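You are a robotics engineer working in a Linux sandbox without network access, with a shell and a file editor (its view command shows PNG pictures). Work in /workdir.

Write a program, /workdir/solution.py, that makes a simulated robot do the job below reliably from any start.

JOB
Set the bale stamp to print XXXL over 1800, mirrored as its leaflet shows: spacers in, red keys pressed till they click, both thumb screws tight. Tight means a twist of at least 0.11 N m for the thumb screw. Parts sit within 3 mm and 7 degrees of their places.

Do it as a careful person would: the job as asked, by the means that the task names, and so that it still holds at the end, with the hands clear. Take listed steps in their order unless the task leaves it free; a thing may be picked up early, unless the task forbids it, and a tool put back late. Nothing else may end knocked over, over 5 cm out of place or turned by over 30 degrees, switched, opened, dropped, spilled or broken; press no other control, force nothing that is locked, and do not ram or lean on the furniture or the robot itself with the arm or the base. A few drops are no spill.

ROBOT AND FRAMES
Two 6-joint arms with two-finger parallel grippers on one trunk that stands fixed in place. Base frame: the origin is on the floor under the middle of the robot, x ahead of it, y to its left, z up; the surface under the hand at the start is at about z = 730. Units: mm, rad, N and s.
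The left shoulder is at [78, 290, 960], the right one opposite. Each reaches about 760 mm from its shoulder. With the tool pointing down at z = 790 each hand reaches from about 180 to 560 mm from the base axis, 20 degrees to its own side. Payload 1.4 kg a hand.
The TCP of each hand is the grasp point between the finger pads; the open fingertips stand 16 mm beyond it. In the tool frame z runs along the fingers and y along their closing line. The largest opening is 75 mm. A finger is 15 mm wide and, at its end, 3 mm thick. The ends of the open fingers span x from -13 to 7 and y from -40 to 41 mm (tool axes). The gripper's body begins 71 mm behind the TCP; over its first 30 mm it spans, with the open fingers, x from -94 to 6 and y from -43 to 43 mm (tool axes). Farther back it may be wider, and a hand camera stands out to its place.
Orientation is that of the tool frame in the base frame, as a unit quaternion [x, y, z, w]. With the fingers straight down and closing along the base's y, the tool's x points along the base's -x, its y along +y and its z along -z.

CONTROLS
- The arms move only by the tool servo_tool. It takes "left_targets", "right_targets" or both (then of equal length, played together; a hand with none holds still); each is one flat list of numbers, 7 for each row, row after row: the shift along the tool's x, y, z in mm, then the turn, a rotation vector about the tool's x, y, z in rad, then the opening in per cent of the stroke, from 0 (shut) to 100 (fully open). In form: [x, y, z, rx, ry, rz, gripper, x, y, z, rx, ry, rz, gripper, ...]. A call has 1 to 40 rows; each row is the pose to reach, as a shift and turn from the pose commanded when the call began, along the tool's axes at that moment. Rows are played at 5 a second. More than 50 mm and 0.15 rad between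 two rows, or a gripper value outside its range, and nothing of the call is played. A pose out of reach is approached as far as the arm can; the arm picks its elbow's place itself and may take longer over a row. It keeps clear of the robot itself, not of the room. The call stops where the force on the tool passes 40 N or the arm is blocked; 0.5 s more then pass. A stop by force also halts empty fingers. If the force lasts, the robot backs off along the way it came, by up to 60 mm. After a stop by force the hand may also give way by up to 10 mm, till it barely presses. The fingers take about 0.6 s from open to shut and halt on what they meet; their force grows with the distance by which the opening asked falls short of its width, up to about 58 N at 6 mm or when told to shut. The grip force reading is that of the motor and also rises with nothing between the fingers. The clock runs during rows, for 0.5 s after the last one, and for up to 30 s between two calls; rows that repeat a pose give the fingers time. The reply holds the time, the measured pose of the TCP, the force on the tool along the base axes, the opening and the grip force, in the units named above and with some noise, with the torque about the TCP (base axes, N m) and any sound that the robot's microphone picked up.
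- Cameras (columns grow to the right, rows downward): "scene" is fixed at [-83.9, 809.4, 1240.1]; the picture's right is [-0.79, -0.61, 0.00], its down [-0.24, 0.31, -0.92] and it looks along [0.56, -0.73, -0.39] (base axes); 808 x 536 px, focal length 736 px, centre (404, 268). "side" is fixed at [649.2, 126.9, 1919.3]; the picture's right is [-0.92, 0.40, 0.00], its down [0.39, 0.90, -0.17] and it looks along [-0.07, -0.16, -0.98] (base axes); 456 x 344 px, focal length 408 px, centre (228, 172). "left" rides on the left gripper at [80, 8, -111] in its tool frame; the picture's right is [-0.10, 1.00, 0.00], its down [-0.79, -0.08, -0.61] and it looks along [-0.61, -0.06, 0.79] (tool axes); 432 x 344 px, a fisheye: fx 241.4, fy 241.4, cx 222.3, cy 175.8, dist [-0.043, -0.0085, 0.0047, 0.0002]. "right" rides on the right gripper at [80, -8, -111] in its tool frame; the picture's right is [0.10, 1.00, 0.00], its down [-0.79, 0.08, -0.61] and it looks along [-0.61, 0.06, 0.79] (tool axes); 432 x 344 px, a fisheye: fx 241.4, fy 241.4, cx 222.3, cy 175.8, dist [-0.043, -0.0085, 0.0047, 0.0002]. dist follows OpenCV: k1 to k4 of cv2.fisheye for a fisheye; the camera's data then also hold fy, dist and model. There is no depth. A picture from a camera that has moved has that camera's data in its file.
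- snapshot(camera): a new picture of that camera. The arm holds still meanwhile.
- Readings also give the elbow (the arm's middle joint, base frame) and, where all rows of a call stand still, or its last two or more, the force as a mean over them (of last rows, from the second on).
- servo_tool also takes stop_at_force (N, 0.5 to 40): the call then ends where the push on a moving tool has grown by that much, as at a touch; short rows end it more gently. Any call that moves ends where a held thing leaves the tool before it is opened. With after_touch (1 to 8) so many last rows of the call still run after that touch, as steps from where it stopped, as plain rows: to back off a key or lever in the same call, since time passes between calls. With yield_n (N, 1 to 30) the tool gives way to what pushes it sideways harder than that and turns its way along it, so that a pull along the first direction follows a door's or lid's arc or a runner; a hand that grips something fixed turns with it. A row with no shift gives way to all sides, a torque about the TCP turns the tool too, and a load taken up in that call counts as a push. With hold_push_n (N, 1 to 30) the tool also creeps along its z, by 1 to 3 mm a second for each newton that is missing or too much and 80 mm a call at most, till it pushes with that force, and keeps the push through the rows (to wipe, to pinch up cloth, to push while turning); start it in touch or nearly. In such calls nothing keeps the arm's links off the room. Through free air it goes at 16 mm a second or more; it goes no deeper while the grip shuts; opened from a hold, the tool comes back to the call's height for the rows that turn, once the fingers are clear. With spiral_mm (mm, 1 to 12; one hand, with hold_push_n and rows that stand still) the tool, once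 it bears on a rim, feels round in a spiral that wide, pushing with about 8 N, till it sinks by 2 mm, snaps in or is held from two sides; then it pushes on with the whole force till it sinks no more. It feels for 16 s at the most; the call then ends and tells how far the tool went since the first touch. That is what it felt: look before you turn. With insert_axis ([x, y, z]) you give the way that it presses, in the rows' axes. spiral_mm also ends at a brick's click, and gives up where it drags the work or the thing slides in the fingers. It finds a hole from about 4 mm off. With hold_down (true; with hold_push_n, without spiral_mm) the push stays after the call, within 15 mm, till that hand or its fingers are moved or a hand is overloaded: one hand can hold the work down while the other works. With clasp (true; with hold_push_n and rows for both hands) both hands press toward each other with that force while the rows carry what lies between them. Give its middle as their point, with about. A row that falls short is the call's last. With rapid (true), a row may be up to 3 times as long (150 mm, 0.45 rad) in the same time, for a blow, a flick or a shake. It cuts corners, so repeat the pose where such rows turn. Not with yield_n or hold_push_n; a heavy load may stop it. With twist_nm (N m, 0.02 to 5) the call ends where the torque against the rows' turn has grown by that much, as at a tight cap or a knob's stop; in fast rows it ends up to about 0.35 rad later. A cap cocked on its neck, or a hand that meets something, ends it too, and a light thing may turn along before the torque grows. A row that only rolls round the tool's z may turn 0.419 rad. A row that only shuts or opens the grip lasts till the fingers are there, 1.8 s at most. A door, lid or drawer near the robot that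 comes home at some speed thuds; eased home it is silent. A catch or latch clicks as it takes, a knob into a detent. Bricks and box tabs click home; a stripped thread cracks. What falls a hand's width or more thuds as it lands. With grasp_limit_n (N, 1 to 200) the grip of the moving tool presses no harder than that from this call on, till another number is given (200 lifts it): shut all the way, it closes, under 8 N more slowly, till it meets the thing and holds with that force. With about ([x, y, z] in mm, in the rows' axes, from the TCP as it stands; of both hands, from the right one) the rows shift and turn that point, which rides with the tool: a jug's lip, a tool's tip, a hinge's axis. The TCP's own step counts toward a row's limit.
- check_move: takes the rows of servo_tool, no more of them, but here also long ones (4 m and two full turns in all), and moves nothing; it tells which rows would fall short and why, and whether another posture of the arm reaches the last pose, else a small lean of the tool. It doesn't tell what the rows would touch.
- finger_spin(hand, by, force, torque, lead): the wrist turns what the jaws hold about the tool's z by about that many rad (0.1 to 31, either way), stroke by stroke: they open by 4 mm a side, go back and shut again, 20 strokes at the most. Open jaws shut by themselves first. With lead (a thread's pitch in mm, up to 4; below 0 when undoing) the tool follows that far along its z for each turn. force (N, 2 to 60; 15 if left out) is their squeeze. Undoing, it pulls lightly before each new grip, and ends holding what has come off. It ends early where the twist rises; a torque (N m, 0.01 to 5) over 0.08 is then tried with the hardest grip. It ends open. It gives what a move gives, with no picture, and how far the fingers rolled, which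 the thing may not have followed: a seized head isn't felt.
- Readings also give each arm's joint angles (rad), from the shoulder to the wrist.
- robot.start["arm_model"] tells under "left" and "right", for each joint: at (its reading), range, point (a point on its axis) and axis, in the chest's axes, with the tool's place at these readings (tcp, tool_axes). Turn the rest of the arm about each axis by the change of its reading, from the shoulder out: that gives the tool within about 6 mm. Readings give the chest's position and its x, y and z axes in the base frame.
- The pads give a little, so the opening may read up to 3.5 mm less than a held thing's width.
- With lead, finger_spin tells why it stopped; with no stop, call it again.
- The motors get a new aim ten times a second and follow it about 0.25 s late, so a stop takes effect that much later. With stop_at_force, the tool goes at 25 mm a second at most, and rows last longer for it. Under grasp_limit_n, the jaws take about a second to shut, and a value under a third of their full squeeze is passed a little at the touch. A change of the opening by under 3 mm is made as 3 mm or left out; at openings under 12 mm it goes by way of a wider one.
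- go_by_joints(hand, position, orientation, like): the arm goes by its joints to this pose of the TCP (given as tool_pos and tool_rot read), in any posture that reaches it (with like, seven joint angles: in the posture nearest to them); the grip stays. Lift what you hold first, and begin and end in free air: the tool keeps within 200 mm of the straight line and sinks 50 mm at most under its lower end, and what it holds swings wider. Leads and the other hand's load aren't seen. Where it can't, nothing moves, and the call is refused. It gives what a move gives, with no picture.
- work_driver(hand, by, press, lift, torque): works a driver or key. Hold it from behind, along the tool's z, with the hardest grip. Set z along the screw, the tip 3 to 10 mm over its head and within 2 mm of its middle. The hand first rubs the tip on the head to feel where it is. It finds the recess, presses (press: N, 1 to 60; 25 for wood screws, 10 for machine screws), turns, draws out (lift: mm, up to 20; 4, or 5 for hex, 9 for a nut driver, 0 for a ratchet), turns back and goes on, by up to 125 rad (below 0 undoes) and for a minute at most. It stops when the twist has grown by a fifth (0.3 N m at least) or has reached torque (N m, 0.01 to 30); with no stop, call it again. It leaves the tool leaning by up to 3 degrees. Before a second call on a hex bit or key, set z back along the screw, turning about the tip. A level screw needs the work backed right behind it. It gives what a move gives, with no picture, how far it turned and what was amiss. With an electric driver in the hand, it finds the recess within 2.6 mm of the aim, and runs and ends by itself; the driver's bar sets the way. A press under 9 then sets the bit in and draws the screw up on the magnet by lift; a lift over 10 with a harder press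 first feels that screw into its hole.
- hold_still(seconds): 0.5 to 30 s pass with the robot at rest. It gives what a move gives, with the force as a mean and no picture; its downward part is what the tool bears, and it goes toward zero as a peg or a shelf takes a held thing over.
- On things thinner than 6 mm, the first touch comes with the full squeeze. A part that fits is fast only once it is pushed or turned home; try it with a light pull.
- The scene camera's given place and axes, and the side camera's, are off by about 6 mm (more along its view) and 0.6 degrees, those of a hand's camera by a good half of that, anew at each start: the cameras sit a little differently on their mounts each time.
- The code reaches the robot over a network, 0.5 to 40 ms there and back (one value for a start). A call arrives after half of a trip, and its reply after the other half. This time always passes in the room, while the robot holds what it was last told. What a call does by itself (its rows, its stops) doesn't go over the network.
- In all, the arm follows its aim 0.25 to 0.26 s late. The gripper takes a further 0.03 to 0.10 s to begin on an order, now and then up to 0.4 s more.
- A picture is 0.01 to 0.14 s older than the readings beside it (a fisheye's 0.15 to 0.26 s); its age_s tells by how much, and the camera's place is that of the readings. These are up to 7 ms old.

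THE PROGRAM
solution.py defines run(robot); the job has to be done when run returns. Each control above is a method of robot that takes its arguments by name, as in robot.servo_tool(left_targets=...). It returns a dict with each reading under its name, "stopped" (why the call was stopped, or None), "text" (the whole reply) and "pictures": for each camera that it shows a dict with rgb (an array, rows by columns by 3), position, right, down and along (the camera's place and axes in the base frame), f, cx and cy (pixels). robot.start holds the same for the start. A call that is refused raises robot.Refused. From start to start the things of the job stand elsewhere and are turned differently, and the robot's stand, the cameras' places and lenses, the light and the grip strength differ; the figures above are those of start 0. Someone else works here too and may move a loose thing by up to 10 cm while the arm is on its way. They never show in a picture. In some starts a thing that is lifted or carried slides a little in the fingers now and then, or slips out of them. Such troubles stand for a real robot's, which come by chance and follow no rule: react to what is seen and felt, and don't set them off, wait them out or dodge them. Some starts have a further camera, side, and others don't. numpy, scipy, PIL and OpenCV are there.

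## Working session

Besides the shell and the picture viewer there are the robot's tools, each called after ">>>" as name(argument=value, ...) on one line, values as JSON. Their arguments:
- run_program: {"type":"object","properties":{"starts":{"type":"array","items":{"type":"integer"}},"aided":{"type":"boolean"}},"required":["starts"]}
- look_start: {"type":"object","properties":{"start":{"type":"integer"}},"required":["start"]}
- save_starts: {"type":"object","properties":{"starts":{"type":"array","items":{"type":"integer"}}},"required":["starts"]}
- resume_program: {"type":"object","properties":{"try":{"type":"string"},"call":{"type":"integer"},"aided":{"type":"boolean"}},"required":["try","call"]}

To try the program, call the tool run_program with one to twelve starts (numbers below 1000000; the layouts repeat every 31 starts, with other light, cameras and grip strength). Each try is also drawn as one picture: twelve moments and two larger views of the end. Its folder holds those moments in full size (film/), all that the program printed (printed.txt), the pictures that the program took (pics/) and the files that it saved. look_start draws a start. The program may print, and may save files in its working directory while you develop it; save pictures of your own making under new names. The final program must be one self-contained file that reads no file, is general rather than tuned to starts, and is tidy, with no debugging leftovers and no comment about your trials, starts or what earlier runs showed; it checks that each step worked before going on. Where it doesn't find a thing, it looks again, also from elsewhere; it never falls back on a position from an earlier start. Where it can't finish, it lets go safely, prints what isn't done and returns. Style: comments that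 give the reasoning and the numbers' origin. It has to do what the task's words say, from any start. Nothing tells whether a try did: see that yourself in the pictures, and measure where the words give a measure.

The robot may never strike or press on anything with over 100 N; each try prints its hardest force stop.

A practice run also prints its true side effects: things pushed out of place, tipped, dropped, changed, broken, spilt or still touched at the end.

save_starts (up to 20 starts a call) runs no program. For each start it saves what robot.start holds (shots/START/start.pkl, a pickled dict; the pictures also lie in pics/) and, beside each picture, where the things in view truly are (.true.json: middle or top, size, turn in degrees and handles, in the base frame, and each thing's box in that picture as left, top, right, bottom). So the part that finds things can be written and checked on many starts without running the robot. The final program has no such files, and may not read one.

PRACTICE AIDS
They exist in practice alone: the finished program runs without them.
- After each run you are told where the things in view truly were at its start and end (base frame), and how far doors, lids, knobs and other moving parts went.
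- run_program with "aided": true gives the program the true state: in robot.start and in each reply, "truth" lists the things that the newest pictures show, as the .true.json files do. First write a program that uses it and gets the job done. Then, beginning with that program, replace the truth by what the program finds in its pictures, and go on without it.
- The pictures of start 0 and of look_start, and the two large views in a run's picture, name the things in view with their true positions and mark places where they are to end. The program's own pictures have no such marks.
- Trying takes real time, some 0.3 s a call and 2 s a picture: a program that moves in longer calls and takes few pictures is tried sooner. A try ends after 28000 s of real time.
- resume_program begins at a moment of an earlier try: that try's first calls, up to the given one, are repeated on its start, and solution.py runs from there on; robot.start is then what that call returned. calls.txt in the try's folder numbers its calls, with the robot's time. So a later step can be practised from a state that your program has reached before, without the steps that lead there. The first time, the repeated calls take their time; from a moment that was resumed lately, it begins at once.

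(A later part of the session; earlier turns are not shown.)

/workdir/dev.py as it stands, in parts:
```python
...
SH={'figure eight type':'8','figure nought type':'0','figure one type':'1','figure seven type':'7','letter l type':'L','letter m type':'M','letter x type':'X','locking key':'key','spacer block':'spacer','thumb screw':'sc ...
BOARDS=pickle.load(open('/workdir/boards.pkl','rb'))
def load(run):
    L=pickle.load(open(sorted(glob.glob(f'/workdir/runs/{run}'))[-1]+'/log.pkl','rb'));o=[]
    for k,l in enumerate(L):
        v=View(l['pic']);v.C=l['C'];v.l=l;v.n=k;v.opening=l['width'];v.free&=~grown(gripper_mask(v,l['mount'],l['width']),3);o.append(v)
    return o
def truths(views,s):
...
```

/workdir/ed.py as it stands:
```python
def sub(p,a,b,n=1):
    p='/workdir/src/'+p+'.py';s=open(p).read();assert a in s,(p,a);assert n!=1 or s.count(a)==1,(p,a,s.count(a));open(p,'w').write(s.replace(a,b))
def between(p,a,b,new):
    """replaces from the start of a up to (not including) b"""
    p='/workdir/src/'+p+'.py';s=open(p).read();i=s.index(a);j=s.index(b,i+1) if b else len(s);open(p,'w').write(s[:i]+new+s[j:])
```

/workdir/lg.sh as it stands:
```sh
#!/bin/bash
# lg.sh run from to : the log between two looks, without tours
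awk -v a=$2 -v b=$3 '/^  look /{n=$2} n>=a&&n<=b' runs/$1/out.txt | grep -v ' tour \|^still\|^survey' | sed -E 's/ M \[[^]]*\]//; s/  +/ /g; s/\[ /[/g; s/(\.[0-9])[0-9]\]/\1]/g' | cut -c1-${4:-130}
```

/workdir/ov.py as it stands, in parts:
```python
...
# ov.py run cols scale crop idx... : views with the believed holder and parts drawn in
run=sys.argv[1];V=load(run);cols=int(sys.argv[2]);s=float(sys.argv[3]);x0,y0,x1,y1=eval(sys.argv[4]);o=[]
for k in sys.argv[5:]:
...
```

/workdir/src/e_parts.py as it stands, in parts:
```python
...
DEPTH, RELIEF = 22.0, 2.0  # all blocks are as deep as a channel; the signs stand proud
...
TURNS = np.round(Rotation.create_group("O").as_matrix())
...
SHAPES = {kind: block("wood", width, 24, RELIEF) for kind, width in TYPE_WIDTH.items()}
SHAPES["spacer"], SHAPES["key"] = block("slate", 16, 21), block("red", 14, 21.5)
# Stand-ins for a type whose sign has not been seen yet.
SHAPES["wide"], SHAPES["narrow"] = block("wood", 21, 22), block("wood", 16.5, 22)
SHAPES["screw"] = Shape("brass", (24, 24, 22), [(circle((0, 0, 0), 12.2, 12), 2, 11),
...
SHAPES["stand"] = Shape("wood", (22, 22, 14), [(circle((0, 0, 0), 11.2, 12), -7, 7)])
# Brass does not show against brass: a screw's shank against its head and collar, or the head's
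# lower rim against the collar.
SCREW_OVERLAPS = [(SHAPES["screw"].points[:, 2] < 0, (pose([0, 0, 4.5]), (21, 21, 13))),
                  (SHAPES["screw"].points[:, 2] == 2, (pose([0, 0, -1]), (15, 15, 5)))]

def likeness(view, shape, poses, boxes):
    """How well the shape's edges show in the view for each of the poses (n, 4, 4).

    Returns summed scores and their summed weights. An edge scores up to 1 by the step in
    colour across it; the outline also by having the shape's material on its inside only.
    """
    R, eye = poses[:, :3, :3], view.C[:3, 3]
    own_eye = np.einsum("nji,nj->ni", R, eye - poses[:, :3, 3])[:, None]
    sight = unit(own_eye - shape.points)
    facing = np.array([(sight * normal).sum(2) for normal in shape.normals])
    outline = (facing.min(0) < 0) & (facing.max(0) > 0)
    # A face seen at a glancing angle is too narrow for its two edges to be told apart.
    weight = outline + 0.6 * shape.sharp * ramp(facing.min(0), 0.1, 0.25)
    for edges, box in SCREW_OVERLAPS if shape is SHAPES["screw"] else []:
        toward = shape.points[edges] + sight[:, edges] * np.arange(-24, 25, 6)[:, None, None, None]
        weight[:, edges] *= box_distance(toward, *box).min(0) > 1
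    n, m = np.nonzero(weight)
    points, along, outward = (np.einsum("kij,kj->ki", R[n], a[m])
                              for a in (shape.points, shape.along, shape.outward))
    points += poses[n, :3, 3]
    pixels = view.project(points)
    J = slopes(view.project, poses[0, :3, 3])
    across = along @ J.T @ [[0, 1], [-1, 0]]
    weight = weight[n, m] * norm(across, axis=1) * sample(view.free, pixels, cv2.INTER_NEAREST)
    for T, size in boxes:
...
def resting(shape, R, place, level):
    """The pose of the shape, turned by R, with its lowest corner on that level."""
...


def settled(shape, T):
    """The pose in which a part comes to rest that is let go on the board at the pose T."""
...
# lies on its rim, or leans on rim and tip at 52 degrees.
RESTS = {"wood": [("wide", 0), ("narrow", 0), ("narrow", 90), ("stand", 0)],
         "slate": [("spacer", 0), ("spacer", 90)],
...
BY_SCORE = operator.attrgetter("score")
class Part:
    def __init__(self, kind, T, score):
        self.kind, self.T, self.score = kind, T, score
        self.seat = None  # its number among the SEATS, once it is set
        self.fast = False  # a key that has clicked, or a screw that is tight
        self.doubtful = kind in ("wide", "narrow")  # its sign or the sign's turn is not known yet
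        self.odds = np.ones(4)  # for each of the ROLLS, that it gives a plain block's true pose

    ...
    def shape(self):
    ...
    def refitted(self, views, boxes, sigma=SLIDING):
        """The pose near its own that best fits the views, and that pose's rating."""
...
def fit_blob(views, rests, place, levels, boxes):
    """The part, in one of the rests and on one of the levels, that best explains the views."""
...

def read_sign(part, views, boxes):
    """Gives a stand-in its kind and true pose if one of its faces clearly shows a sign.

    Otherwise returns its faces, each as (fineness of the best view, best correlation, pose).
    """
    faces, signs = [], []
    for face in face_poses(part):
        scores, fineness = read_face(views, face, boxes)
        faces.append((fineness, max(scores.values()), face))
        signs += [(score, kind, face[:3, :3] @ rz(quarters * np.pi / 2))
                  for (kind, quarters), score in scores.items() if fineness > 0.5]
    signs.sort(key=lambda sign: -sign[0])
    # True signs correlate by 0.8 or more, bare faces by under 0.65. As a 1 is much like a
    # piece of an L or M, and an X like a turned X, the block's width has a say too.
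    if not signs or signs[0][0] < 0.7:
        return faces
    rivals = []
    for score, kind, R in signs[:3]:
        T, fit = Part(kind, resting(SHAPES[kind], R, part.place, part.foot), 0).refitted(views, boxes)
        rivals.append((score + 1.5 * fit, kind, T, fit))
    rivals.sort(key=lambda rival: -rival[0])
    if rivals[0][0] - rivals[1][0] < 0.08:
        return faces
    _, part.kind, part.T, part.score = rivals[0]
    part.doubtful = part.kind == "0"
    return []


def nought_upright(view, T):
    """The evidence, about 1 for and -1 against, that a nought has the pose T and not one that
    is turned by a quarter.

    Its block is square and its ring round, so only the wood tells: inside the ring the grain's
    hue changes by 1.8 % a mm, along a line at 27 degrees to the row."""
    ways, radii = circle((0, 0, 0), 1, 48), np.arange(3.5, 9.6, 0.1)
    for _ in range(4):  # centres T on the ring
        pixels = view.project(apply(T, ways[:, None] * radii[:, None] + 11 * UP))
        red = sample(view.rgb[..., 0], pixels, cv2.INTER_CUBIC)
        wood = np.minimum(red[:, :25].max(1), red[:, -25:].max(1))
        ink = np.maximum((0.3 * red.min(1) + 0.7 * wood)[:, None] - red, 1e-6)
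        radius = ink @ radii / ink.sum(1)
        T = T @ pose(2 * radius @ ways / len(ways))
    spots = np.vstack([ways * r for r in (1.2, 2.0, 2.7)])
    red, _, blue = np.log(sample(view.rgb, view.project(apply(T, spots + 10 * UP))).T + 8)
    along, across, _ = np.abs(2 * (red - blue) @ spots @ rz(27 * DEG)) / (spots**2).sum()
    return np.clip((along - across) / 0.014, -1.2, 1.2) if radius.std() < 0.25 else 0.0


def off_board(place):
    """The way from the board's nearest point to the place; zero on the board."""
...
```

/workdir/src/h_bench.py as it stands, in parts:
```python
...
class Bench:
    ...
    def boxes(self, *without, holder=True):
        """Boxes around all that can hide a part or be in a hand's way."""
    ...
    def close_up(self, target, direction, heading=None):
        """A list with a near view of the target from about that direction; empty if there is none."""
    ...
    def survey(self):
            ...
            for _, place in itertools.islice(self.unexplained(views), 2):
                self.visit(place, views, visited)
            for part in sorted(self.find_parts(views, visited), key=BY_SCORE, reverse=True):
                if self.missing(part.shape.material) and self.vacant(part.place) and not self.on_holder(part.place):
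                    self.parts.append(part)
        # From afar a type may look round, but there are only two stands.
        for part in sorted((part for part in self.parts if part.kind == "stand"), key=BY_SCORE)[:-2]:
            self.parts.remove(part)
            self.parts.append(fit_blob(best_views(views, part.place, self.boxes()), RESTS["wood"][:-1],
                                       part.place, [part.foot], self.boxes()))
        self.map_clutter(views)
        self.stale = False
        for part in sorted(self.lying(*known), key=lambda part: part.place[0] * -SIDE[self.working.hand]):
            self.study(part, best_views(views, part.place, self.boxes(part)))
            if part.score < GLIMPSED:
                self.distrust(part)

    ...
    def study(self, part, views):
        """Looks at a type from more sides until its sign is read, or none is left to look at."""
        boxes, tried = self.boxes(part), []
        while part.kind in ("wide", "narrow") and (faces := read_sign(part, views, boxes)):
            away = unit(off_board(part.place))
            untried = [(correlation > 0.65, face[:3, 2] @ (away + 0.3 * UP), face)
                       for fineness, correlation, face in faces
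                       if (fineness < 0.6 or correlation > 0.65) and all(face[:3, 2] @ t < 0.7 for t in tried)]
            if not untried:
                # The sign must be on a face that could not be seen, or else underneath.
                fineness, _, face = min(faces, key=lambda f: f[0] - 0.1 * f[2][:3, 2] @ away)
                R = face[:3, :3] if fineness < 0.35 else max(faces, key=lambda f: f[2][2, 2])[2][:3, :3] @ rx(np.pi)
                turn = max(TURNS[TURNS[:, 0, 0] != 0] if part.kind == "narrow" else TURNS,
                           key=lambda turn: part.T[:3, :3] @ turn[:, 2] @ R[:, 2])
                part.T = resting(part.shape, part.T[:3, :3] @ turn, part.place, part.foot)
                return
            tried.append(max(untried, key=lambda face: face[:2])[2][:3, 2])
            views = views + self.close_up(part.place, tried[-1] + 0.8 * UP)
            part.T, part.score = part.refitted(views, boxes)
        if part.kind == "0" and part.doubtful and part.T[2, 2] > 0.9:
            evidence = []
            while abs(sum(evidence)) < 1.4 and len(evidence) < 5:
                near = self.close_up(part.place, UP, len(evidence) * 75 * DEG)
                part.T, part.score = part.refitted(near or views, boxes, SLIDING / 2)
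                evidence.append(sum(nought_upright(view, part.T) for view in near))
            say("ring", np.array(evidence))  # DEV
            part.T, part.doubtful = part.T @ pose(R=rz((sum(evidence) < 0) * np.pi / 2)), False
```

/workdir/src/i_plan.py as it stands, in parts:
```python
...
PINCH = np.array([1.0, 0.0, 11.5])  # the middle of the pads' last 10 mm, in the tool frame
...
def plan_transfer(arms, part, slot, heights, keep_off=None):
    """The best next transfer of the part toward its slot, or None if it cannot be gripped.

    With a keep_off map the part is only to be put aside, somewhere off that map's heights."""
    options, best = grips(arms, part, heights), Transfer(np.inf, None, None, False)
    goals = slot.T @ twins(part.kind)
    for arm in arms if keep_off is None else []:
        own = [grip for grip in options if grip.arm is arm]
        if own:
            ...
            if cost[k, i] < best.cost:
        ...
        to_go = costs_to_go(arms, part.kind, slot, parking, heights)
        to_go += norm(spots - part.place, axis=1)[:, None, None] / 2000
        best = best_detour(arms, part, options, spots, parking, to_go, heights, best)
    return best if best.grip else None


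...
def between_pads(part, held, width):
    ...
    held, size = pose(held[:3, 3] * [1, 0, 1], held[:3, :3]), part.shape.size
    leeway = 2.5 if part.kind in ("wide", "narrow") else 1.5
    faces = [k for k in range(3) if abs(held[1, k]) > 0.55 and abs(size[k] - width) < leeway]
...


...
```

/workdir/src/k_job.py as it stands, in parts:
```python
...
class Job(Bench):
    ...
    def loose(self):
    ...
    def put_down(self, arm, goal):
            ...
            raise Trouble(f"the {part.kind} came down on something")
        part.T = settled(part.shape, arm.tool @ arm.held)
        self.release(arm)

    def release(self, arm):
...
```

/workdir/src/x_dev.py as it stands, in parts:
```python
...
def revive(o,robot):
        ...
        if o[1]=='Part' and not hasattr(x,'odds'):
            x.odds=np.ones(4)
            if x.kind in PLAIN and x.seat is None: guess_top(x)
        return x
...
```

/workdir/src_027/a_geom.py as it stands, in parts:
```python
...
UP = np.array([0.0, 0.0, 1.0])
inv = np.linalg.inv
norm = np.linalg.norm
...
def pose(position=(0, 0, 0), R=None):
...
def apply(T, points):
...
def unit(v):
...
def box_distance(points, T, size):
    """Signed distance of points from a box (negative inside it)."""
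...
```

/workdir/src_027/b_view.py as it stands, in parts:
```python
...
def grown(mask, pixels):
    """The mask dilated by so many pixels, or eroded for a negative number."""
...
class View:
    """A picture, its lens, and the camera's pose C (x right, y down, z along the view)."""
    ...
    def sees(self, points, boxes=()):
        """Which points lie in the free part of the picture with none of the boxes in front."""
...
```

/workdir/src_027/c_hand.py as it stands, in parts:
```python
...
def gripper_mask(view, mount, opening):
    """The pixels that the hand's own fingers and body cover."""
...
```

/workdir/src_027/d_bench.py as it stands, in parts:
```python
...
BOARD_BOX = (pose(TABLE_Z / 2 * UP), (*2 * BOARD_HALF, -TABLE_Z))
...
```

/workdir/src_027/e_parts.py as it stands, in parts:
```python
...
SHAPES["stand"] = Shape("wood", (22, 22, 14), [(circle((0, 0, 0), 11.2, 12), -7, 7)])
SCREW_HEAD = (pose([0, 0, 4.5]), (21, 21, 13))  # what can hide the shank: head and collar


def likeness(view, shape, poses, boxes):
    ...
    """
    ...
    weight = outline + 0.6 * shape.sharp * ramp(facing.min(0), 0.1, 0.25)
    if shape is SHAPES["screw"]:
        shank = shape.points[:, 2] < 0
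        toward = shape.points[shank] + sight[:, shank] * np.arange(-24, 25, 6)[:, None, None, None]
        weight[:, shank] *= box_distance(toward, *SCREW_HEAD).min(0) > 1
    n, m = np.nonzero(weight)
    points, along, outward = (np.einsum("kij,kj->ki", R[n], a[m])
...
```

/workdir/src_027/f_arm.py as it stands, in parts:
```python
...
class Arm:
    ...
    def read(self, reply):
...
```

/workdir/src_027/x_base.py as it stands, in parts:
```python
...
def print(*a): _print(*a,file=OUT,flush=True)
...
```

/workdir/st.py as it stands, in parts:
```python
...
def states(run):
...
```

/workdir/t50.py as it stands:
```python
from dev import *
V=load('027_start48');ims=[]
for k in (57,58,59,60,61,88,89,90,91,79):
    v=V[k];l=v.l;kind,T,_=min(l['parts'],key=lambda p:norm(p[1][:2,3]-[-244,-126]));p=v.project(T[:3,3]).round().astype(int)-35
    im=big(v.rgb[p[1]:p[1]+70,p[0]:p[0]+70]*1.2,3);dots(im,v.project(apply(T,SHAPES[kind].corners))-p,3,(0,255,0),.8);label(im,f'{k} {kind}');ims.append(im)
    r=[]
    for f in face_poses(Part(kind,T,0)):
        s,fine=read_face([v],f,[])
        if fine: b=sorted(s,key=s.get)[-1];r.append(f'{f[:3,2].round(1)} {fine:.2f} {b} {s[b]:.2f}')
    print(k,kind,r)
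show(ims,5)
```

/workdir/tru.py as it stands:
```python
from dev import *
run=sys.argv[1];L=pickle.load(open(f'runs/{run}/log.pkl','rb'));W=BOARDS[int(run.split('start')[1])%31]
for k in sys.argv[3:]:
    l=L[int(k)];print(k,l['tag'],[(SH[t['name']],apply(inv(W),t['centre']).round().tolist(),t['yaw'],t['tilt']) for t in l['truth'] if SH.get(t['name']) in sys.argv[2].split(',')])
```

View /workdir/v/a.png

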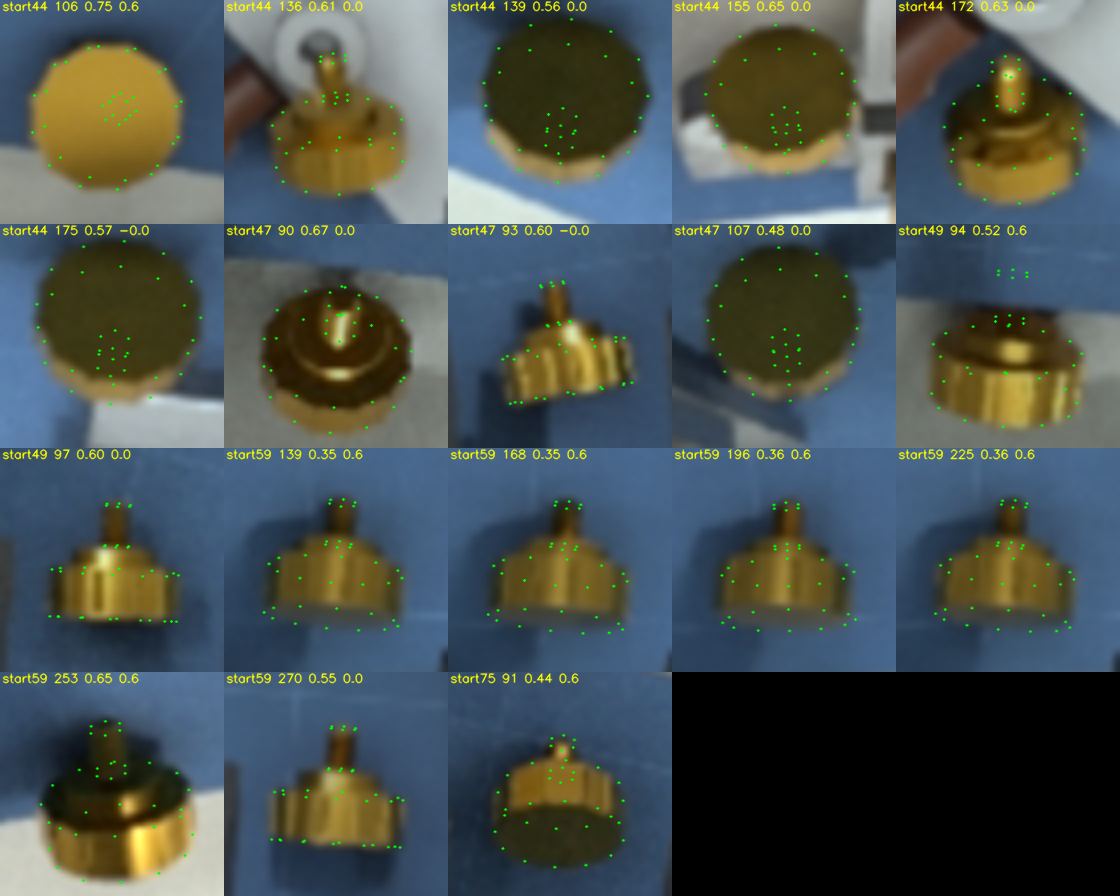

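```bash
cd /workdir && python - <<'E'
from ed import *
between('e_parts','# Brass does not show against brass','\n\ndef likeness','''SCREW_HEAD = (pose([0, 0, 4.5]), (21, 21, 13))  # what can hide the shank: head and collar
''')
between('e_parts','    for edges, box in SCREW_OVERLAPS','    n, m = np.nonzero(weight)','''    if shape is SHAPES["screw"]:
        shank = shape.points[:, 2] < 0
        toward = shape.points[shank] + sight[:, shank] * np.arange(-24, 25, 6)[:, None, None, None]
        weight[:, shank] *= box_distance(toward, *SCREW_HEAD).min(0) > 1
''')
s=open('dev.py').read()
s=s.replace("def load(run):","def load(run,only=None):").replace("    for k,l in enumerate(L):\n        v=View","    for k,l in enumerate(L):\n        if only is not None and k not in only: o.append(None);continue\n        v=View",1)
open('dev.py','w').write(s)
s=open('ov.py').read().replace("V=load(run);","V=load(run,[int(k) for k in sys.argv[5:]]);");open('ov.py','w').write(s)
E
sed -i "s/V=load('027_start48')/V=load('027_start48',range(55,92))/" t50.py; python t50.py
```

```text
57 wide ["[-0.  0.  1.] 0.52 ('L', 0) 0.60", "[ 1.  -0.3  0. ] 1.45 ('L', 2) 0.60"]
58 wide ["[-0.  0.  1.] 1.47 ('L', 2) 0.60"]
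59 wide ["[-0.3 -1.   0. ] 0.75 ('L', 2) 0.66", "[-0.  0.  1.] 0.92 ('L', 3) 0.59"]
60 wide ["[-0.  0.  1.] 0.88 ('L', 2) 0.76", "[ 0.3  1.  -0. ] 1.04 ('L', 3) 0.74"]
61 wide ["[-0.  0.  1.] 0.86 ('L', 0) 0.55", "[ 1.  -0.3  0. ] 1.37 ('L', 2) 0.60"]
88 narrow ["[-0.9  0.5  0. ] 1.04 ('L', 1) 0.65", "[0. 0. 1.] 0.90 ('L', 1) 0.50"]
89 narrow ["[-0.8  0.6  0. ] 0.30 ('L', 2) 0.41", "[ 0. -0.  1.] 1.23 ('L', 3) 0.42", "[-0.6 -0.8  0. ] 0.93 ('L', 1) 0.42"]
90 narrow ["[ 0. -0.  1.] 0.88 ('L', 0) 0.54", "[ 0.5  0.8 -0. ] 1.04 ('L', 1) 0.44"]
91 narrow ["[0. 0. 1.] 0.85 ('L', 3) 0.58", "[ 0.9 -0.5 -0. ] 1.36 ('L', 3) 0.56"]
79 narrow ["[0. 0. 1.] 0.89 ('L', 0) 0.64", "[0.3 1.  0. ] 1.03 ('L', 0) 0.65"]
```

View /workdir/v/a.png

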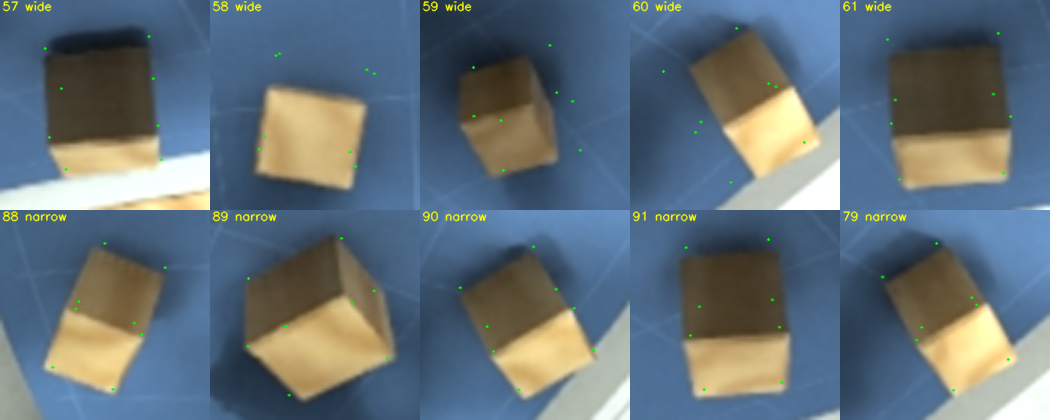

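```bash
cd /workdir && python - <<'E'
from ed import *
sub('e_parts','''def read_sign(part, views, boxes):
    """Gives a stand-in its kind and true pose if one of its faces clearly shows a sign.
''','''def read_sign(part, level, views, boxes):
    """Gives a stand-in its kind and its true pose on that level if a face clearly shows a sign.
''')
sub('e_parts','resting(SHAPES[kind], R, part.place, part.foot), 0)','resting(SHAPES[kind], R, part.place, level), 0)')
sub('e_parts','''RESTS = {"wood": [("wide", 0), ("narrow", 0), ("narrow", 90), ("stand", 0)],''','''TYPE_RESTS = [("wide", 0), ("narrow", 0), ("narrow", 90)]
RESTS = {"wood": TYPE_RESTS + [("stand", 0)],''')
sub('h_bench','RESTS["wood"][:-1]','TYPE_RESTS')
sub('h_bench','''        boxes, tried = self.boxes(part), []
        while part.kind in ("wide", "narrow") and (faces := read_sign(part, views, boxes)):''','''        boxes, level, tried = self.boxes(part), part.foot, []
        while part.kind in ("wide", "narrow") and (faces := read_sign(part, level, views, boxes)):''')
sub('h_bench','''                part.T = resting(part.shape, part.T[:3, :3] @ turn, part.place, part.foot)
''','''                part.T = resting(part.shape, part.T[:3, :3] @ turn, part.place, level + RELIEF * (R[2, 2] < -0.5))
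''')
sub('h_bench','''            part.T, part.score = part.refitted(views, boxes)
        if part.kind == "0"''','''            # A type that lies face down stands on its sign, and so a little higher.
            fit = fit_blob(views, TYPE_RESTS, part.place, (level, level + RELIEF), boxes)
            fit = max(fit, Part(part.kind, *part.refitted(views, boxes)), key=BY_SCORE)
            part.kind, part.T, part.score = fit.kind, fit.T, fit.score
        if part.kind == "0"''')
sub('e_parts','''        self.odds = np.ones(4)''','''        self.stops = []  # the places where it has been put down
        self.odds = np.ones(4)''')
sub('i_plan','''        to_go += norm(spots - part.place, axis=1)[:, None, None] / 2000
''','''        # Near spots are better, but coming back to one may mean going round in circles.
        again = sum(norm(spots - stop, axis=1) < 30 for stop in part.stops)
        to_go += (norm(spots - part.place, axis=1) / 2000 + 0.3 * again)[:, None, None]
''')
sub('k_job','''        part.T = settled(part.shape, arm.tool @ arm.held)
''','''        part.T = settled(part.shape, arm.tool @ arm.held)
        part.stops.append(part.place)
''')
sub('x_dev',"x.odds=np.ones(4)\n","x.odds=np.ones(4);x.stops=[]\n")
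E
sed -n '/def study/,/^$/p' src/h_bench.py | head -30; cat src/y.py; grep "^step" runs/027_start48/out.txt | head -12 | tr '\n' ' ';  grep -B1 "^transfer key\|^transfer spacer" runs/027_start83/out.txt | head -24 | grep -v "^--" | cut -c1-60
```

```text
    def study(self, part, views):
        """Looks at a type from more sides until its sign is read, or none is left to look at."""
        boxes, level, tried = self.boxes(part), part.foot, []
        while part.kind in ("wide", "narrow") and (faces := read_sign(part, level, views, boxes)):
            away = unit(off_board(part.place))
            untried = [(correlation > 0.65, face[:3, 2] @ (away + 0.3 * UP), face)
                       for fineness, correlation, face in faces
                       if (fineness < 0.6 or correlation > 0.65) and all(face[:3, 2] @ t < 0.7 for t in tried)]
            if not untried:
                # The sign must be on a face that could not be seen, or else underneath.
                fineness, _, face = min(faces, key=lambda f: f[0] - 0.1 * f[2][:3, 2] @ away)
                R = face[:3, :3] if fineness < 0.35 else max(faces, key=lambda f: f[2][2, 2])[2][:3, :3] @ rx(np.pi)
                turn = max(TURNS[TURNS[:, 0, 0] != 0] if part.kind == "narrow" else TURNS,
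                           key=lambda turn: part.T[:3, :3] @ turn[:, 2] @ R[:, 2])
                part.T = resting(part.shape, part.T[:3, :3] @ turn, part.place, level + RELIEF * (R[2, 2] < -0.5))
                return
            tried.append(max(untried, key=lambda face: face[:2])[2][:3, 2])
            views = views + self.close_up(part.place, tried[-1] + 0.8 * UP)
            # A type that lies face down stands on its sign, and so a little higher.
            fit = fit_blob(views, TYPE_RESTS, part.place, (level, level + RELIEF), boxes)
            fit = max(fit, Part(part.kind, *part.refitted(views, boxes)), key=BY_SCORE)
            part.kind, part.T, part.score = fit.kind, fit.T, fit.score
        if part.kind == "0" and part.doubtful and part.T[2, 2] > 0.9:
            evidence = []
            while abs(sum(evidence)) < 1.4 and len(evidence) < 5:
                near = self.close_up(part.place, UP, len(evidence) * 75 * DEG)
                part.T, part.score = part.refitted(near or views, boxes, SLIDING / 2)
                evidence.append(sum(nought_upright(view, part.T) for view in near))
            say("ring", np.array(evidence))  # DEV
            part.T, part.doubtful = part.T @ pose(R=rz((sum(evidence) < 0) * np.pi / 2)), False
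import re
def run(robot):
    A=Arm(robot,'left',np.eye(4));A.other=Arm(robot,'right',np.eye(4));A.synchronise()
    rng=np.random.default_rng(1);out=[]
    A.play([inverse('left',tool_pose([380,300,900],0))]*2)
    n=0
    while n<150:
        head=rng.uniform(-110,110)*DEG;tilt=rng.choice([-36,-25,-12,0,12,25,40])*DEG;z=rng.uniform(750,900);az=rng.uniform(-70,60)*DEG
        Ts=[tool_pose(np.r_[ARM_ROOT['left'][:2],z]+r*np.array([np.cos(az),np.sin(az),0]),az+head,tilt) for r in np.arange(340,100,-6)]
        qs=inverse('left',np.array(Ts));ok=np.cumprod((np.minimum(qs-JOINT_LOW,JOINT_HIGH-qs).min(1)>0.03)).sum()
        if ok<15: continue
        Ts=Ts[:ok];n+=1
        rows=[np.r_[gap(np.eye(4),inv(A.aim)@T),100] for T in Ts]
        r=robot.check_move(left_targets=np.ravel(rows).tolist())
        out.append((Ts,r['text']))
        if n<4: print(r['text'][:700],list(r))
    pickle.dump(out,open('probe.pkl','wb'))
step at call 0 step at call 79 step at call 89 step at call 103 step at call 116 step at call 130 step at call 143 step at call 156 step at call 171 step at call 193 step at call 193 step at call 243 step at call 270
transfer spacer [285.4  -25.63  10.5 ] [0. 0. 1.] right 0.30
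step at call 286
transfer spacer [ 37.28 183.57  -2.  ] [0.5  0.87 0.  ] left
step at call 298
transfer spacer [ 38.11 125.89   8.  ] [ 0.44 -0.9   0.  ] r
step at call 310
transfer spacer [  65.86 -101.22   10.5 ] [0. 0. 1.] right 0
stands L 0.92
transfer key [280.05 143.16  11.  ] [0. 0. 1.] right 0.51 Tr
step at call 360
transfer key [266.44  88.16  11.  ] [0. 0. 1.] right 1.22 Fa
stands L 0.92
transfer key [280.33  51.    11.  ] [ 0. -0.  1.] right 0.34
step at call 395
transfer key [156.77 193.54  -3.  ] [0.67 0.74 0.  ] right 4
```

```bash
cd /workdir && cat > t51.py <<'E'
from dev import *
for run in ['027_start48','027_start83','027_start46','027_start66','027_start56','027_start59','027_start49','027_start53']:
    L=pickle.load(open(f'runs/{run}/log.pkl','rb'))[:100];W=BOARDS[int(run.split('start')[1])%31];groups={}
    for k,l in enumerate(L):
        if l['tag'] not in('study','release'): continue
        v=View(l['pic']);v.C=l['C'];v.free&=~grown(gripper_mask(v,l['mount'],l['width']),3)
        for kind,T,_ in l['parts']:
            if kind in('wide','narrow') and norm(T[:3,3]-v.C[:3,3])<280 and v.sees(T[:3,3][None],l['slab']).all():
                t=[t for t in l['truth'] if norm(apply(inv(W),t['centre'])-T[:3,3])<12]
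                if t: groups.setdefault((SH[t[0]['name']],tuple(t[0]['centre']),t[0]['tilt']),[]).append((v,T,l['slab']))
    for key,g in groups.items():
        p=apply(inv(W),key[1]);lev=0 if p[2]>6 else -10
        f=[fit_blob([a[0] for a in g][:5],TYPE_RESTS,g[0][1][:3,3],[lev+d],[BOARD_BOX]+g[0][2]) for d in (0,2)]
        print(run[-2:],key[0],key[2],len(g),[(x.kind,round(float(x.score),2),round(float(norm((x.place-p)[:2])),1)) for x in f])
E
time python t51.py
```

```text
48 0 0 1 [('wide', 0.69, 1.0), ('narrow', 0.68, 2.3)]
48 1 0 4 [('narrow', 0.65, 0.8), ('narrow', 0.59, 0.7)]
48 8 90 5 [('wide', 0.64, 0.2), ('narrow', 0.7, 0.4)]
48 L 90 3 [('narrow', 0.69, 0.5), ('narrow', 0.62, 0.4)]
48 X 0 3 [('narrow', 0.68, 1.1), ('narrow', 0.65, 1.1)]
48 X 0 2 [('narrow', 0.66, 0.6), ('narrow', 0.6, 1.4)]
48 8 180 9 [('narrow', 0.61, 2.6), ('narrow', 0.72, 1.0)]
48 0 0 1 [('wide', 0.68, 0.3), ('narrow', 0.68, 1.3)]
48 7 0 2 [('narrow', 0.73, 0.3), ('narrow', 0.69, 2.5)]
48 M 0 1 [('wide', 0.72, 0.7), ('wide', 0.71, 1.4)]
48 8 180 5 [('wide', 0.58, 0.4), ('narrow', 0.68, 0.4)]
83 M 0 2 [('wide', 0.63, 1.8), ('wide', 0.61, 0.4)]
83 7 0 2 [('narrow', 0.67, 1.2), ('narrow', 0.61, 1.1)]
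83 1 0 2 [('narrow', 0.58, 0.8), ('narrow', 0.58, 3.1)]
83 X 0 1 [('narrow', 0.62, 0.4), ('narrow', 0.62, 3.5)]
83 0 180 4 [('wide', 0.56, 0.9), ('wide', 0.66, 0.6)]
83 X 90 1 [('wide', 0.61, 0.4), ('wide', 0.54, 2.6)]
83 8 90 2 [('narrow', 0.61, 0.7), ('narrow', 0.67, 0.8)]
83 0 90 3 [('wide', 0.64, 0.5), ('wide', 0.59, 1.0)]
83 0 90 5 [('wide', 0.73, 0.8), ('narrow', 0.61, 0.6)]
46 X 0 2 [('wide', 0.65, 0.5), ('narrow', 0.65, 0.8)]
46 M 0 1 [('wide', 0.71, 1.2), ('wide', 0.72, 0.8)]
46 X 0 2 [('narrow', 0.72, 2.8), ('narrow', 0.73, 1.5)]
46 L 0 2 [('narrow', 0.68, 0.7), ('narrow', 0.68, 0.6)]
46 1 90 4 [('narrow', 0.69, 0.4), ('narrow', 0.64, 0.2)]
66 M 0 1 [('wide', 0.69, 1.0), ('wide', 0.69, 1.2)]
66 7 0 7 [('narrow', 0.68, 0.8), ('narrow', 0.64, 0.6)]
66 1 0 4 [('narrow', 0.62, 0.5), ('narrow', 0.53, 1.2)]
66 8 90 6 [('wide', 0.74, 0.7), ('wide', 0.68, 0.4)]
66 0 0 1 [('wide', 0.64, 1.3), ('narrow', 0.62, 2.2)]
66 X 90 2 [('narrow', 0.66, 0.1), ('narrow', 0.67, 1.1)]
66 8 90 4 [('wide', 0.68, 1.1), ('narrow', 0.6, 1.6)]
56 X 0 1 [('narrow', 0.59, 0.6), ('narrow', 0.58, 4.3)]
56 L 90 1 [('narrow', 0.56, 2.1), ('narrow', 0.58, 1.2)]
56 X 90 5 [('wide', 0.65, 0.9), ('narrow', 0.65, 1.0)]
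56 M 0 1 [('wide', 0.66, 0.3), ('wide', 0.64, 2.6)]
56 0 0 1 [('wide', 0.68, 0.7), ('narrow', 0.68, 2.1)]
56 7 0 1 [('narrow', 0.69, 0.1), ('narrow', 0.68, 1.4)]
56 1 0 3 [('narrow', 0.59, 0.0), ('narrow', 0.54, 0.4)]
56 8 0 2 [('narrow', 0.65, 0.9), ('narrow', 0.65, 1.4)]
56 X 0 1 [('narrow', 0.72, 1.7), ('narrow', 0.71, 0.8)]
56 X 90 3 [('wide', 0.7, 0.4), ('narrow', 0.77, 0.4)]
59 X 0 1 [('narrow', 0.52, 1.2), ('narrow', 0.51, 1.3)]
59 7 0 3 [('narrow', 0.69, 1.0), ('narrow', 0.67, 0.1)]
59 X 0 4 [('narrow', 0.59, 0.5), ('narrow', 0.57, 0.4)]
59 L 0 4 [('narrow', 0.64, 1.2), ('narrow', 0.58, 1.9)]
59 X 90 6 [('wide', 0.72, 0.7), ('wide', 0.64, 0.9)]
59 0 0 1 [('narrow', 0.68, 1.4), ('narrow', 0.67, 3.0)]
59 X 90 4 [('wide', 0.63, 1.2), ('narrow', 0.56, 2.4)]
49 1 0 3 [('narrow', 0.56, 0.9), ('narrow', 0.54, 3.2)]
49 X 0 2 [('narrow', 0.63, 1.4), ('narrow', 0.61, 3.2)]
49 X 90 3 [('wide', 0.66, 0.2), ('wide', 0.6, 2.0)]
49 0 90 1 [('wide', 0.63, 0.6), ('wide', 0.63, 1.5)]
49 M 0 2 [('narrow', 0.65, 2.2), ('narrow', 0.66, 1.0)]
49 7 0 2 [('narrow', 0.66, 0.4), ('narrow', 0.64, 0.4)]
49 X 0 2 [('narrow', 0.69, 2.1), ('narrow', 0.68, 1.4)]
49 8 0 1 [('narrow', 0.58, 1.7), ('narrow', 0.57, 1.6)]
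53 X 0 2 [('narrow', 0.76, 3.3), ('narrow', 0.76, 2.0)]
53 1 0 2 [('narrow', 0.68, 1.2), ('narrow', 0.66, 1.0)]
53 0 90 2 [('wide', 0.7, 0.2), ('wide', 0.57, 2.6)]
real	0m20.252s
user	0m19.369s
sys	0m0.771s
```

```bash
cd /workdir && python - <<'E'
from ed import *
between('h_bench','                # The sign must be on a face that could not be seen','        if part.kind == "0" and part.doubtful','''                return guess_sign(part, level, faces)
            tried.append(max(untried, key=lambda face: face[:2])[2][:3, 2])
            views = views + self.close_up(part.place, tried[-1] + 0.8 * UP)
            # A type that lies face down stands on its sign, and so a little higher.
            fit = max(Part(part.kind, *part.refitted(views, boxes)),
                      fit_blob(views, TYPE_RESTS, part.place, [level], boxes),
                      fit_blob(views, TYPE_RESTS[:2], part.place, [level + RELIEF], boxes), key=BY_SCORE)
            part.kind, part.T, part.score = fit.kind, fit.T, fit.score
''')
sub('h_bench','''                return guess_sign(part, level, faces)
''','''                guess_sign(part, level, faces)
                return
''')
sub('e_parts','''def nought_upright(''','''def guess_sign(part, level, faces):
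    """Turns a stand-in's z to where its unread sign must be: on a face that could not be seen
    well, or else underneath, which is likelier if the block is off the ground."""
    fineness, _, face = min(faces, key=lambda f: f[0] - 0.1 * f[2][:3, 2] @ unit(off_board(part.place)))
    outward = face[:3, 2] if fineness < (0.35 if part.foot > level + 1 else 0.6) else -UP
    R = max(part.T[:3, :3] @ (TURNS[TURNS[:, 0, 0] != 0] if part.kind == "narrow" else TURNS),
            key=lambda R: R[:, 2] @ outward)
    part.T = resting(part.shape, R, part.place, level + RELIEF * (R[2, 2] < -0.5))


def nought_upright(''')
sub('i_plan','leeway = 2.5 if','leeway = 3.8 if')
E
sed -i 's/part.kind in ("wide", "narrow")/part.kind in STAND_INS/; s/= kind in ("wide", "narrow")/= kind in STAND_INS/' src/[a-w]_*.py
python - <<'E'
from ed import *
sub('e_parts','''# Stand-ins for a type whose sign has not been seen yet.
''','''STAND_INS = ("wide", "narrow")  # for a type whose sign has not been seen yet
''')
E
grep -n '"wide"' src/[a-w]_*.py; echo "resume('027_start83',286);steps(14)" > src/y.py; ./mk.sh src/x_dev.py src/y.py; python lint.py
```

```text
src/e_parts.py:46:STAND_INS = ("wide", "narrow")  # for a type whose sign has not been seen yet
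src/e_parts.py:47:SHAPES["wide"], SHAPES["narrow"] = block("wood", 21, 22), block("wood", 16.5, 22)
src/e_parts.py:136:TYPE_RESTS = [("wide", 0), ("narrow", 0), ("narrow", 90)]
src/i_plan.py:39:    count = {"L": 1, "1": 1, "wide": 4, "narrow": 4, "screw": len(HEADINGS)}.get(kind, 2)
unused os
```

>>> resume_program(try="027_start83", call=286, aided=true)

```text
start 83: the program ran to its end; ended at 1366 s after 209 calls; force stops 0; side effects: none; picture: runs/028_start83/film.png
truly, at the start (base frame, mm): letter x type middle [328.0, 230.0, 752.0], turned -94.0 degrees; letter x type middle [564.0, 340.0, 741.0], turned -178.0 degrees; letter x type middle [613.0, 188.0, 752.0], turned -168.0 degrees; letter l type middle [401.0, 202.0, 752.0], turned 140.0 degrees; spacer block middle [669.0, -38.0, 738.0], turned -119.0 degrees; figure one type middle [433.0, 131.0, 752.0], turned -139.0 degrees; figure eight type middle [441.0, 341.0, 740.0], turned -171.0 degrees; figure nought type middle [497.0, 356.0, 741.0], turned 138.0 degrees; figure nought type middle [290.0, -12.0, 742.0], turned -133.0 degrees; spacer block middle [459.0, -286.0, 750.0], turned -75.0 degrees; locking key middle [628.0, -280.0, 751.0], turned -22.0 degrees; locking key middle [678.0, -157.0, 737.0], turned -138.0 degrees; thumb screw middle [438.0, -142.0, 751.0], turned 111.0 degrees; thumb screw middle [624.0, -95.0, 751.0], turned 106.0 degrees; spare label bundle middle [385.0, -378.0, 742.0], turned -84.0 degrees; figure seven type middle [370.0, 126.0, 752.0], turned -85.0 degrees
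truly, at the end (base frame, mm): letter x type middle [508.0, -70.0, 760.0], turned -66.0 degrees; letter x type middle [499.0, -52.0, 760.0], turned -66.0 degrees; letter x type middle [516.0, -88.0, 760.0], turned 114.0 degrees; letter l type middle [492.0, -34.0, 760.0], turned -66.0 degrees; spacer block middle [434.0, -42.0, 758.0], turned 114.0 degrees; figure one type middle [466.0, -113.0, 760.0], turned -66.0 degrees; figure eight type middle [459.0, -98.0, 760.0], turned -66.0 degrees; figure nought type middle [450.0, -79.0, 760.0], turned 114.0 degrees; figure nought type middle [442.0, -59.0, 760.0], turned 114.0 degrees; spacer block middle [485.0, -18.0, 758.0], turned 114.0 degrees; locking key middle [478.0, -3.0, 759.0], turned 114.0 degrees; locking key middle [427.0, -26.0, 759.0], turned -66.0 degrees; thumb screw middle [383.0, 70.0, 753.0], turned 180.0 degrees; thumb screw middle [437.0, 20.0, 766.0], turned 129.0 degrees; letter m type middle [435.0, 64.0, 752.0], turned -95.0 degrees; blue work board middle [485.0, 0.0, 742.0], turned -90.0 degrees
10 42 450 73
```

```bash
cd /workdir && ./lg.sh 028_start83 0 200 120 | grep "transfer\|TROUBLE\|shut\|press\|^put\|screw"; n=$(grep -c "^  look" runs/028_start83/out.txt); python tru.py 028_start83 key,spacer $((n-1)); echo "resume('027_start46',294);steps(6)" > src/y.py; ./mk.sh src/x_dev.py src/y.py
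```

```text
transfer spacer [37.28 183.57 -2. ] [0.5 0.87 0. ] left 3.39 False tilt 50 [35. 75. 8.] [1. -0. -0.]
 shut l 803.3 at [32.46 174.73 14.7] F [1.0, -0.3, 0.4] w 19.9
put [2.49 3.28 0. 0. 0. -0.0] 0.67
transfer spacer [37.46 128.1 8. ] [-0.47 0.88 0. ] right 2.75 False tilt 38 [35. 75. 8.] [-1. 0. 0.]
 shut r 835.5 at [38.74 124.55 24.2] F [-3.1, -1.3, 0.1] w 20.6
put [-0.05 2.16 0. -0. 0. -0.0] 0.60
transfer spacer [35.66 77.2 8. ] [-1. 0.05 -0. ] left 1.58 False tilt 54 [70. -100. 10.5] [-0. 0. 1.]
 shut l 868.7 at [31.52 79.1 23.0] F [-3.8, 1.1, 0.7] w 21.0
put [0.32 -0.11 0. 0. -0. 0.0] 0.67
transfer spacer [70.68 -100.01 10.5 ] [-0. -0. 1.] right 0.23 True tilt 0 [38.99 -51.82 18.5 ] [0. 0. 1.]
TROUBLE the spacer could not be gripped as it was seen
transfer spacer [125.02 -113.6 10.5 ] [0. 0. 1.] right 0.23 True tilt 0 [39.37 -51.65 18.5 ] [0. 0. 1.]
 shut r 1011.5 at [123.45 -111.98 28.6] F [-2.7, -0.7, 1.4] w 21.0
transfer key [280.05 143.16 11. ] [0. 0. 1.] right 0.52 True tilt 25 [1.68 -6.79 18.7] [0. 0. 1.]
 shut r 1057.0 at [278.72 140.72 36.1] F [-4.2, -0.1, 2.5] w 20.6
 press 18 r 1081.1 at [1.91 -8.07 40.8] F [0.5, -2.8, 19.1] w 20.6
transfer key [156.77 193.54 -3. ] [0.67 0.74 0. ] right 3.97 False tilt 38 [140. 125. 7.] [0.97 -0.26 0. ]
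 shut r 1100.0 at [162.67 189.06 15.8] F [0.2, 0.5, 0.5] w 20.3
put [3.29 3.45 0. -0. 0. 0.0] 0.73
transfer key [178.2 128.27 7. ] [0.72 -0.7 -0. ] right 1.57 False tilt 50 [210. -25. 11.2] [-0.07 -0. 1. ]
 shut r 1128.4 at [183.98 122.38 21.6] F [-1.6, -0.8, 0.8] w 20.6
put [1.13 -0.2 0. -0. -0. 0.0] 0.70
transfer key [211.14 -25.88 10.7] [-0. -0. 1.] right 0.23 True tilt 0 [24.39 -57.79 18.7] [0. 0. 1.]
 shut r 1159.7 at [212.47 -25.63 31.4 ] F [-0.6, -0.5, -0.1] w 21.0
 press 15 r 1185.5 at [23.75 -60.11 35.8] F [-0.7, -1.3, 14.5] w 21.0
transfer screw [176.35 -74.62 11. ] [-0. 0. 1.] right 0.07 True tilt 12 [-21.11 -47.27 25.7 ] [0. 0. 1.]
 shut r 1203.7 at [177.42 -76.18 28.6] F [-1.2, -0.5, 3.2] w 23.4
TROUBLE a part slipped out of the fingers
gone? screw [175.84 -74.79 11. ] 0.0 1.0
gone? screw [175.84 -74.79 11. ] 0.0 1.0
gone? screw [175.84 -74.79 11. ] 0.0 1.0
gone? screw [175.84 -74.79 11. ] 0.0 1.0
transfer screw [-30.5 -38.08 20.2 ] [-0.31 0.95 0. ] left 4.24 False tilt 0 [-70. -100. 12.2] [1. 0. 0.]
 shut l 1318.9 at [-31.31 -30.91 34.9] F [1.1, -1.7, 5.1] w 23.1
put [-1.25 -3.69 0. -0. -0. 0.0] 0.51
transfer screw [93.94 140.11 11. ] [0. 0. 1.] right 0.66 True tilt 38 [-21.82 -47.61 25.7 ] [0. 0. 1.]
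 shut r 1352.4 at [94.42 134.61 29.8] F [-2.3, -0.6, 1.0] w 23.1
 screw in [0.18 -0.56 1.9] r 1360.6 at [-18.87 -52.53 45.0] F [-3.8, -1.3, 8.7] w 23.1
 look 136 r set_screw [0.33 0.06 -0.1] 0.88 0.68 [57.57 -12.8 23.9] 
screw stands 0.68
59 set_screw [('spacer', [42.0, -51.0, 18.0], 114.0, 0), ('spacer', [18.0, 0.0, 18.0], 114.0, 0), ('key', [3.0, -7.0, 19.0], 114.0, 0), ('key', [26.0, -58.0, 19.0], -66.0, 0)]
```

>>> resume_program(try="027_start46", call=294, aided=true)

```text
start 46: the program ran to its end; ended at 1086 s after 88 calls; force stops 0; side effects: none; picture: runs/029_start46/film.png
truly, at the start (base frame, mm): letter x type middle [538.0, 340.0, 752.0], turned -171.0 degrees; letter x type middle [461.0, -4.0, 752.0], turned -172.0 degrees; letter x type middle [351.0, 111.0, 742.0], turned 84.0 degrees; letter l type middle [491.0, 350.0, 752.0], turned 29.0 degrees; spacer block middle [425.0, -131.0, 750.0], turned 73.0 degrees; figure one type middle [432.0, 383.0, 737.0], turned 90.0 degrees; figure eight type middle [439.0, 287.0, 752.0], turned -7.0 degrees; figure nought type middle [432.0, 329.0, 752.0], turned -127.0 degrees; figure nought type middle [500.0, 68.0, 752.0], turned 103.0 degrees; spacer block middle [672.0, -192.0, 750.0], turned 16.0 degrees; locking key middle [717.0, 14.0, 737.0], turned -104.0 degrees; locking key middle [465.0, -82.0, 751.0], turned 103.0 degrees; thumb screw middle [511.0, -206.0, 751.0], turned 47.0 degrees; thumb screw middle [423.0, 65.0, 751.0], turned 127.0 degrees; spare label bundle middle [435.0, -328.0, 742.0], turned -84.0 degrees; small square tray middle [470.0, -440.0, 741.0], turned -90.0 degrees
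truly, at the end (base frame, mm): letter x type middle [486.0, -13.0, 760.0], turned 76.0 degrees; letter x type middle [477.0, -52.0, 760.0], turned 76.0 degrees; letter x type middle [482.0, -33.0, 760.0], turned 76.0 degrees; letter l type middle [491.0, 5.0, 760.0], turned -104.0 degrees; spacer block middle [495.0, 22.0, 758.0], turned 76.0 degrees; figure one type middle [422.0, -41.0, 760.0], turned -104.0 degrees; figure eight type middle [426.0, -24.0, 760.0], turned -104.0 degrees; figure nought type middle [431.0, -5.0, 760.0], turned 76.0 degrees; figure nought type middle [436.0, 16.0, 760.0], turned 76.0 degrees; spacer block middle [441.0, 36.0, 758.0], turned 74.0 degrees; locking key middle [722.0, 12.0, 737.0], turned -163.0 degrees; locking key middle [499.0, 39.0, 759.0], turned 76.0 degrees; thumb screw middle [511.0, -206.0, 751.0], turned 47.0 degrees; thumb screw middle [436.0, 225.0, 751.0], turned 118.0 degrees; blue work board middle [535.0, 50.0, 742.0], turned -90.0 degrees; stamp type holder middle [451.0, -39.0, 749.0], turned -104.0 degrees
14 27 40 207 61
```

```bash
cd /workdir && ./lg.sh 029_start46 0 30 170 | head -20; python tru.py 029_start46 key 0 1 2 3 4 5 | cut -c1-150; python ov.py 029_start46 1 2 60,40,380,260 0; python - <<'E'
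from st import *
for B in states('029_start46')[:3]:
    for p in B.loose():
        if p.kind=='key': print(p.T[:3].round(2).tolist())
    for T in B.arms[0].failures: print('fail',T[:3].round(2).tolist(),apply(T,PINCH))
E
```

```text
step at call 294
 land l look_from h12 off [-0.8 0.2 -3. ] lag [-1 9 -13 16 8 4] [2.4, -1.7, 0.4] [0.35 0.81 1. 1.1 1.59 0.3]
0 tour [('key', [36.0, 182.0, -3.0], -104.0, 90), ('key', [11.0, -36.0, 19.0], 76.0, 0)]
1 tour [('key', [36.0, 182.0, -3.0], -104.0, 90), ('key', [11.0, -36.0, 19.0], 76.0, 0)]
2 tour [('key', [36.0, 182.0, -3.0], -104.0, 90), ('key', [11.0, -36.0, 19.0], 76.0, 0)]
3 tour [('key', [36.0, 182.0, -3.0], -104.0, 90), ('key', [11.0, -36.0, 19.0], 76.0, 0)]
4 tour [('key', [36.0, 182.0, -3.0], -104.0, 90), ('key', [11.0, -36.0, 19.0], 76.0, 0)]
5 tour [('key', [36.0, 182.0, -3.0], -104.0, 90), ('key', [11.0, -36.0, 19.0], 76.0, 0)]
[[0.0, -0.94, -0.33, 35.75], [0.0, -0.33, 0.94, 182.59], [-1.0, -0.0, -0.0, -3.0]]
fail [[-0.11, -0.98, 0.15, 32.97], [-0.58, 0.19, 0.79, 168.14], [-0.81, 0.0, -0.59, 16.86]] [ 34.62 176.7    9.29]
```

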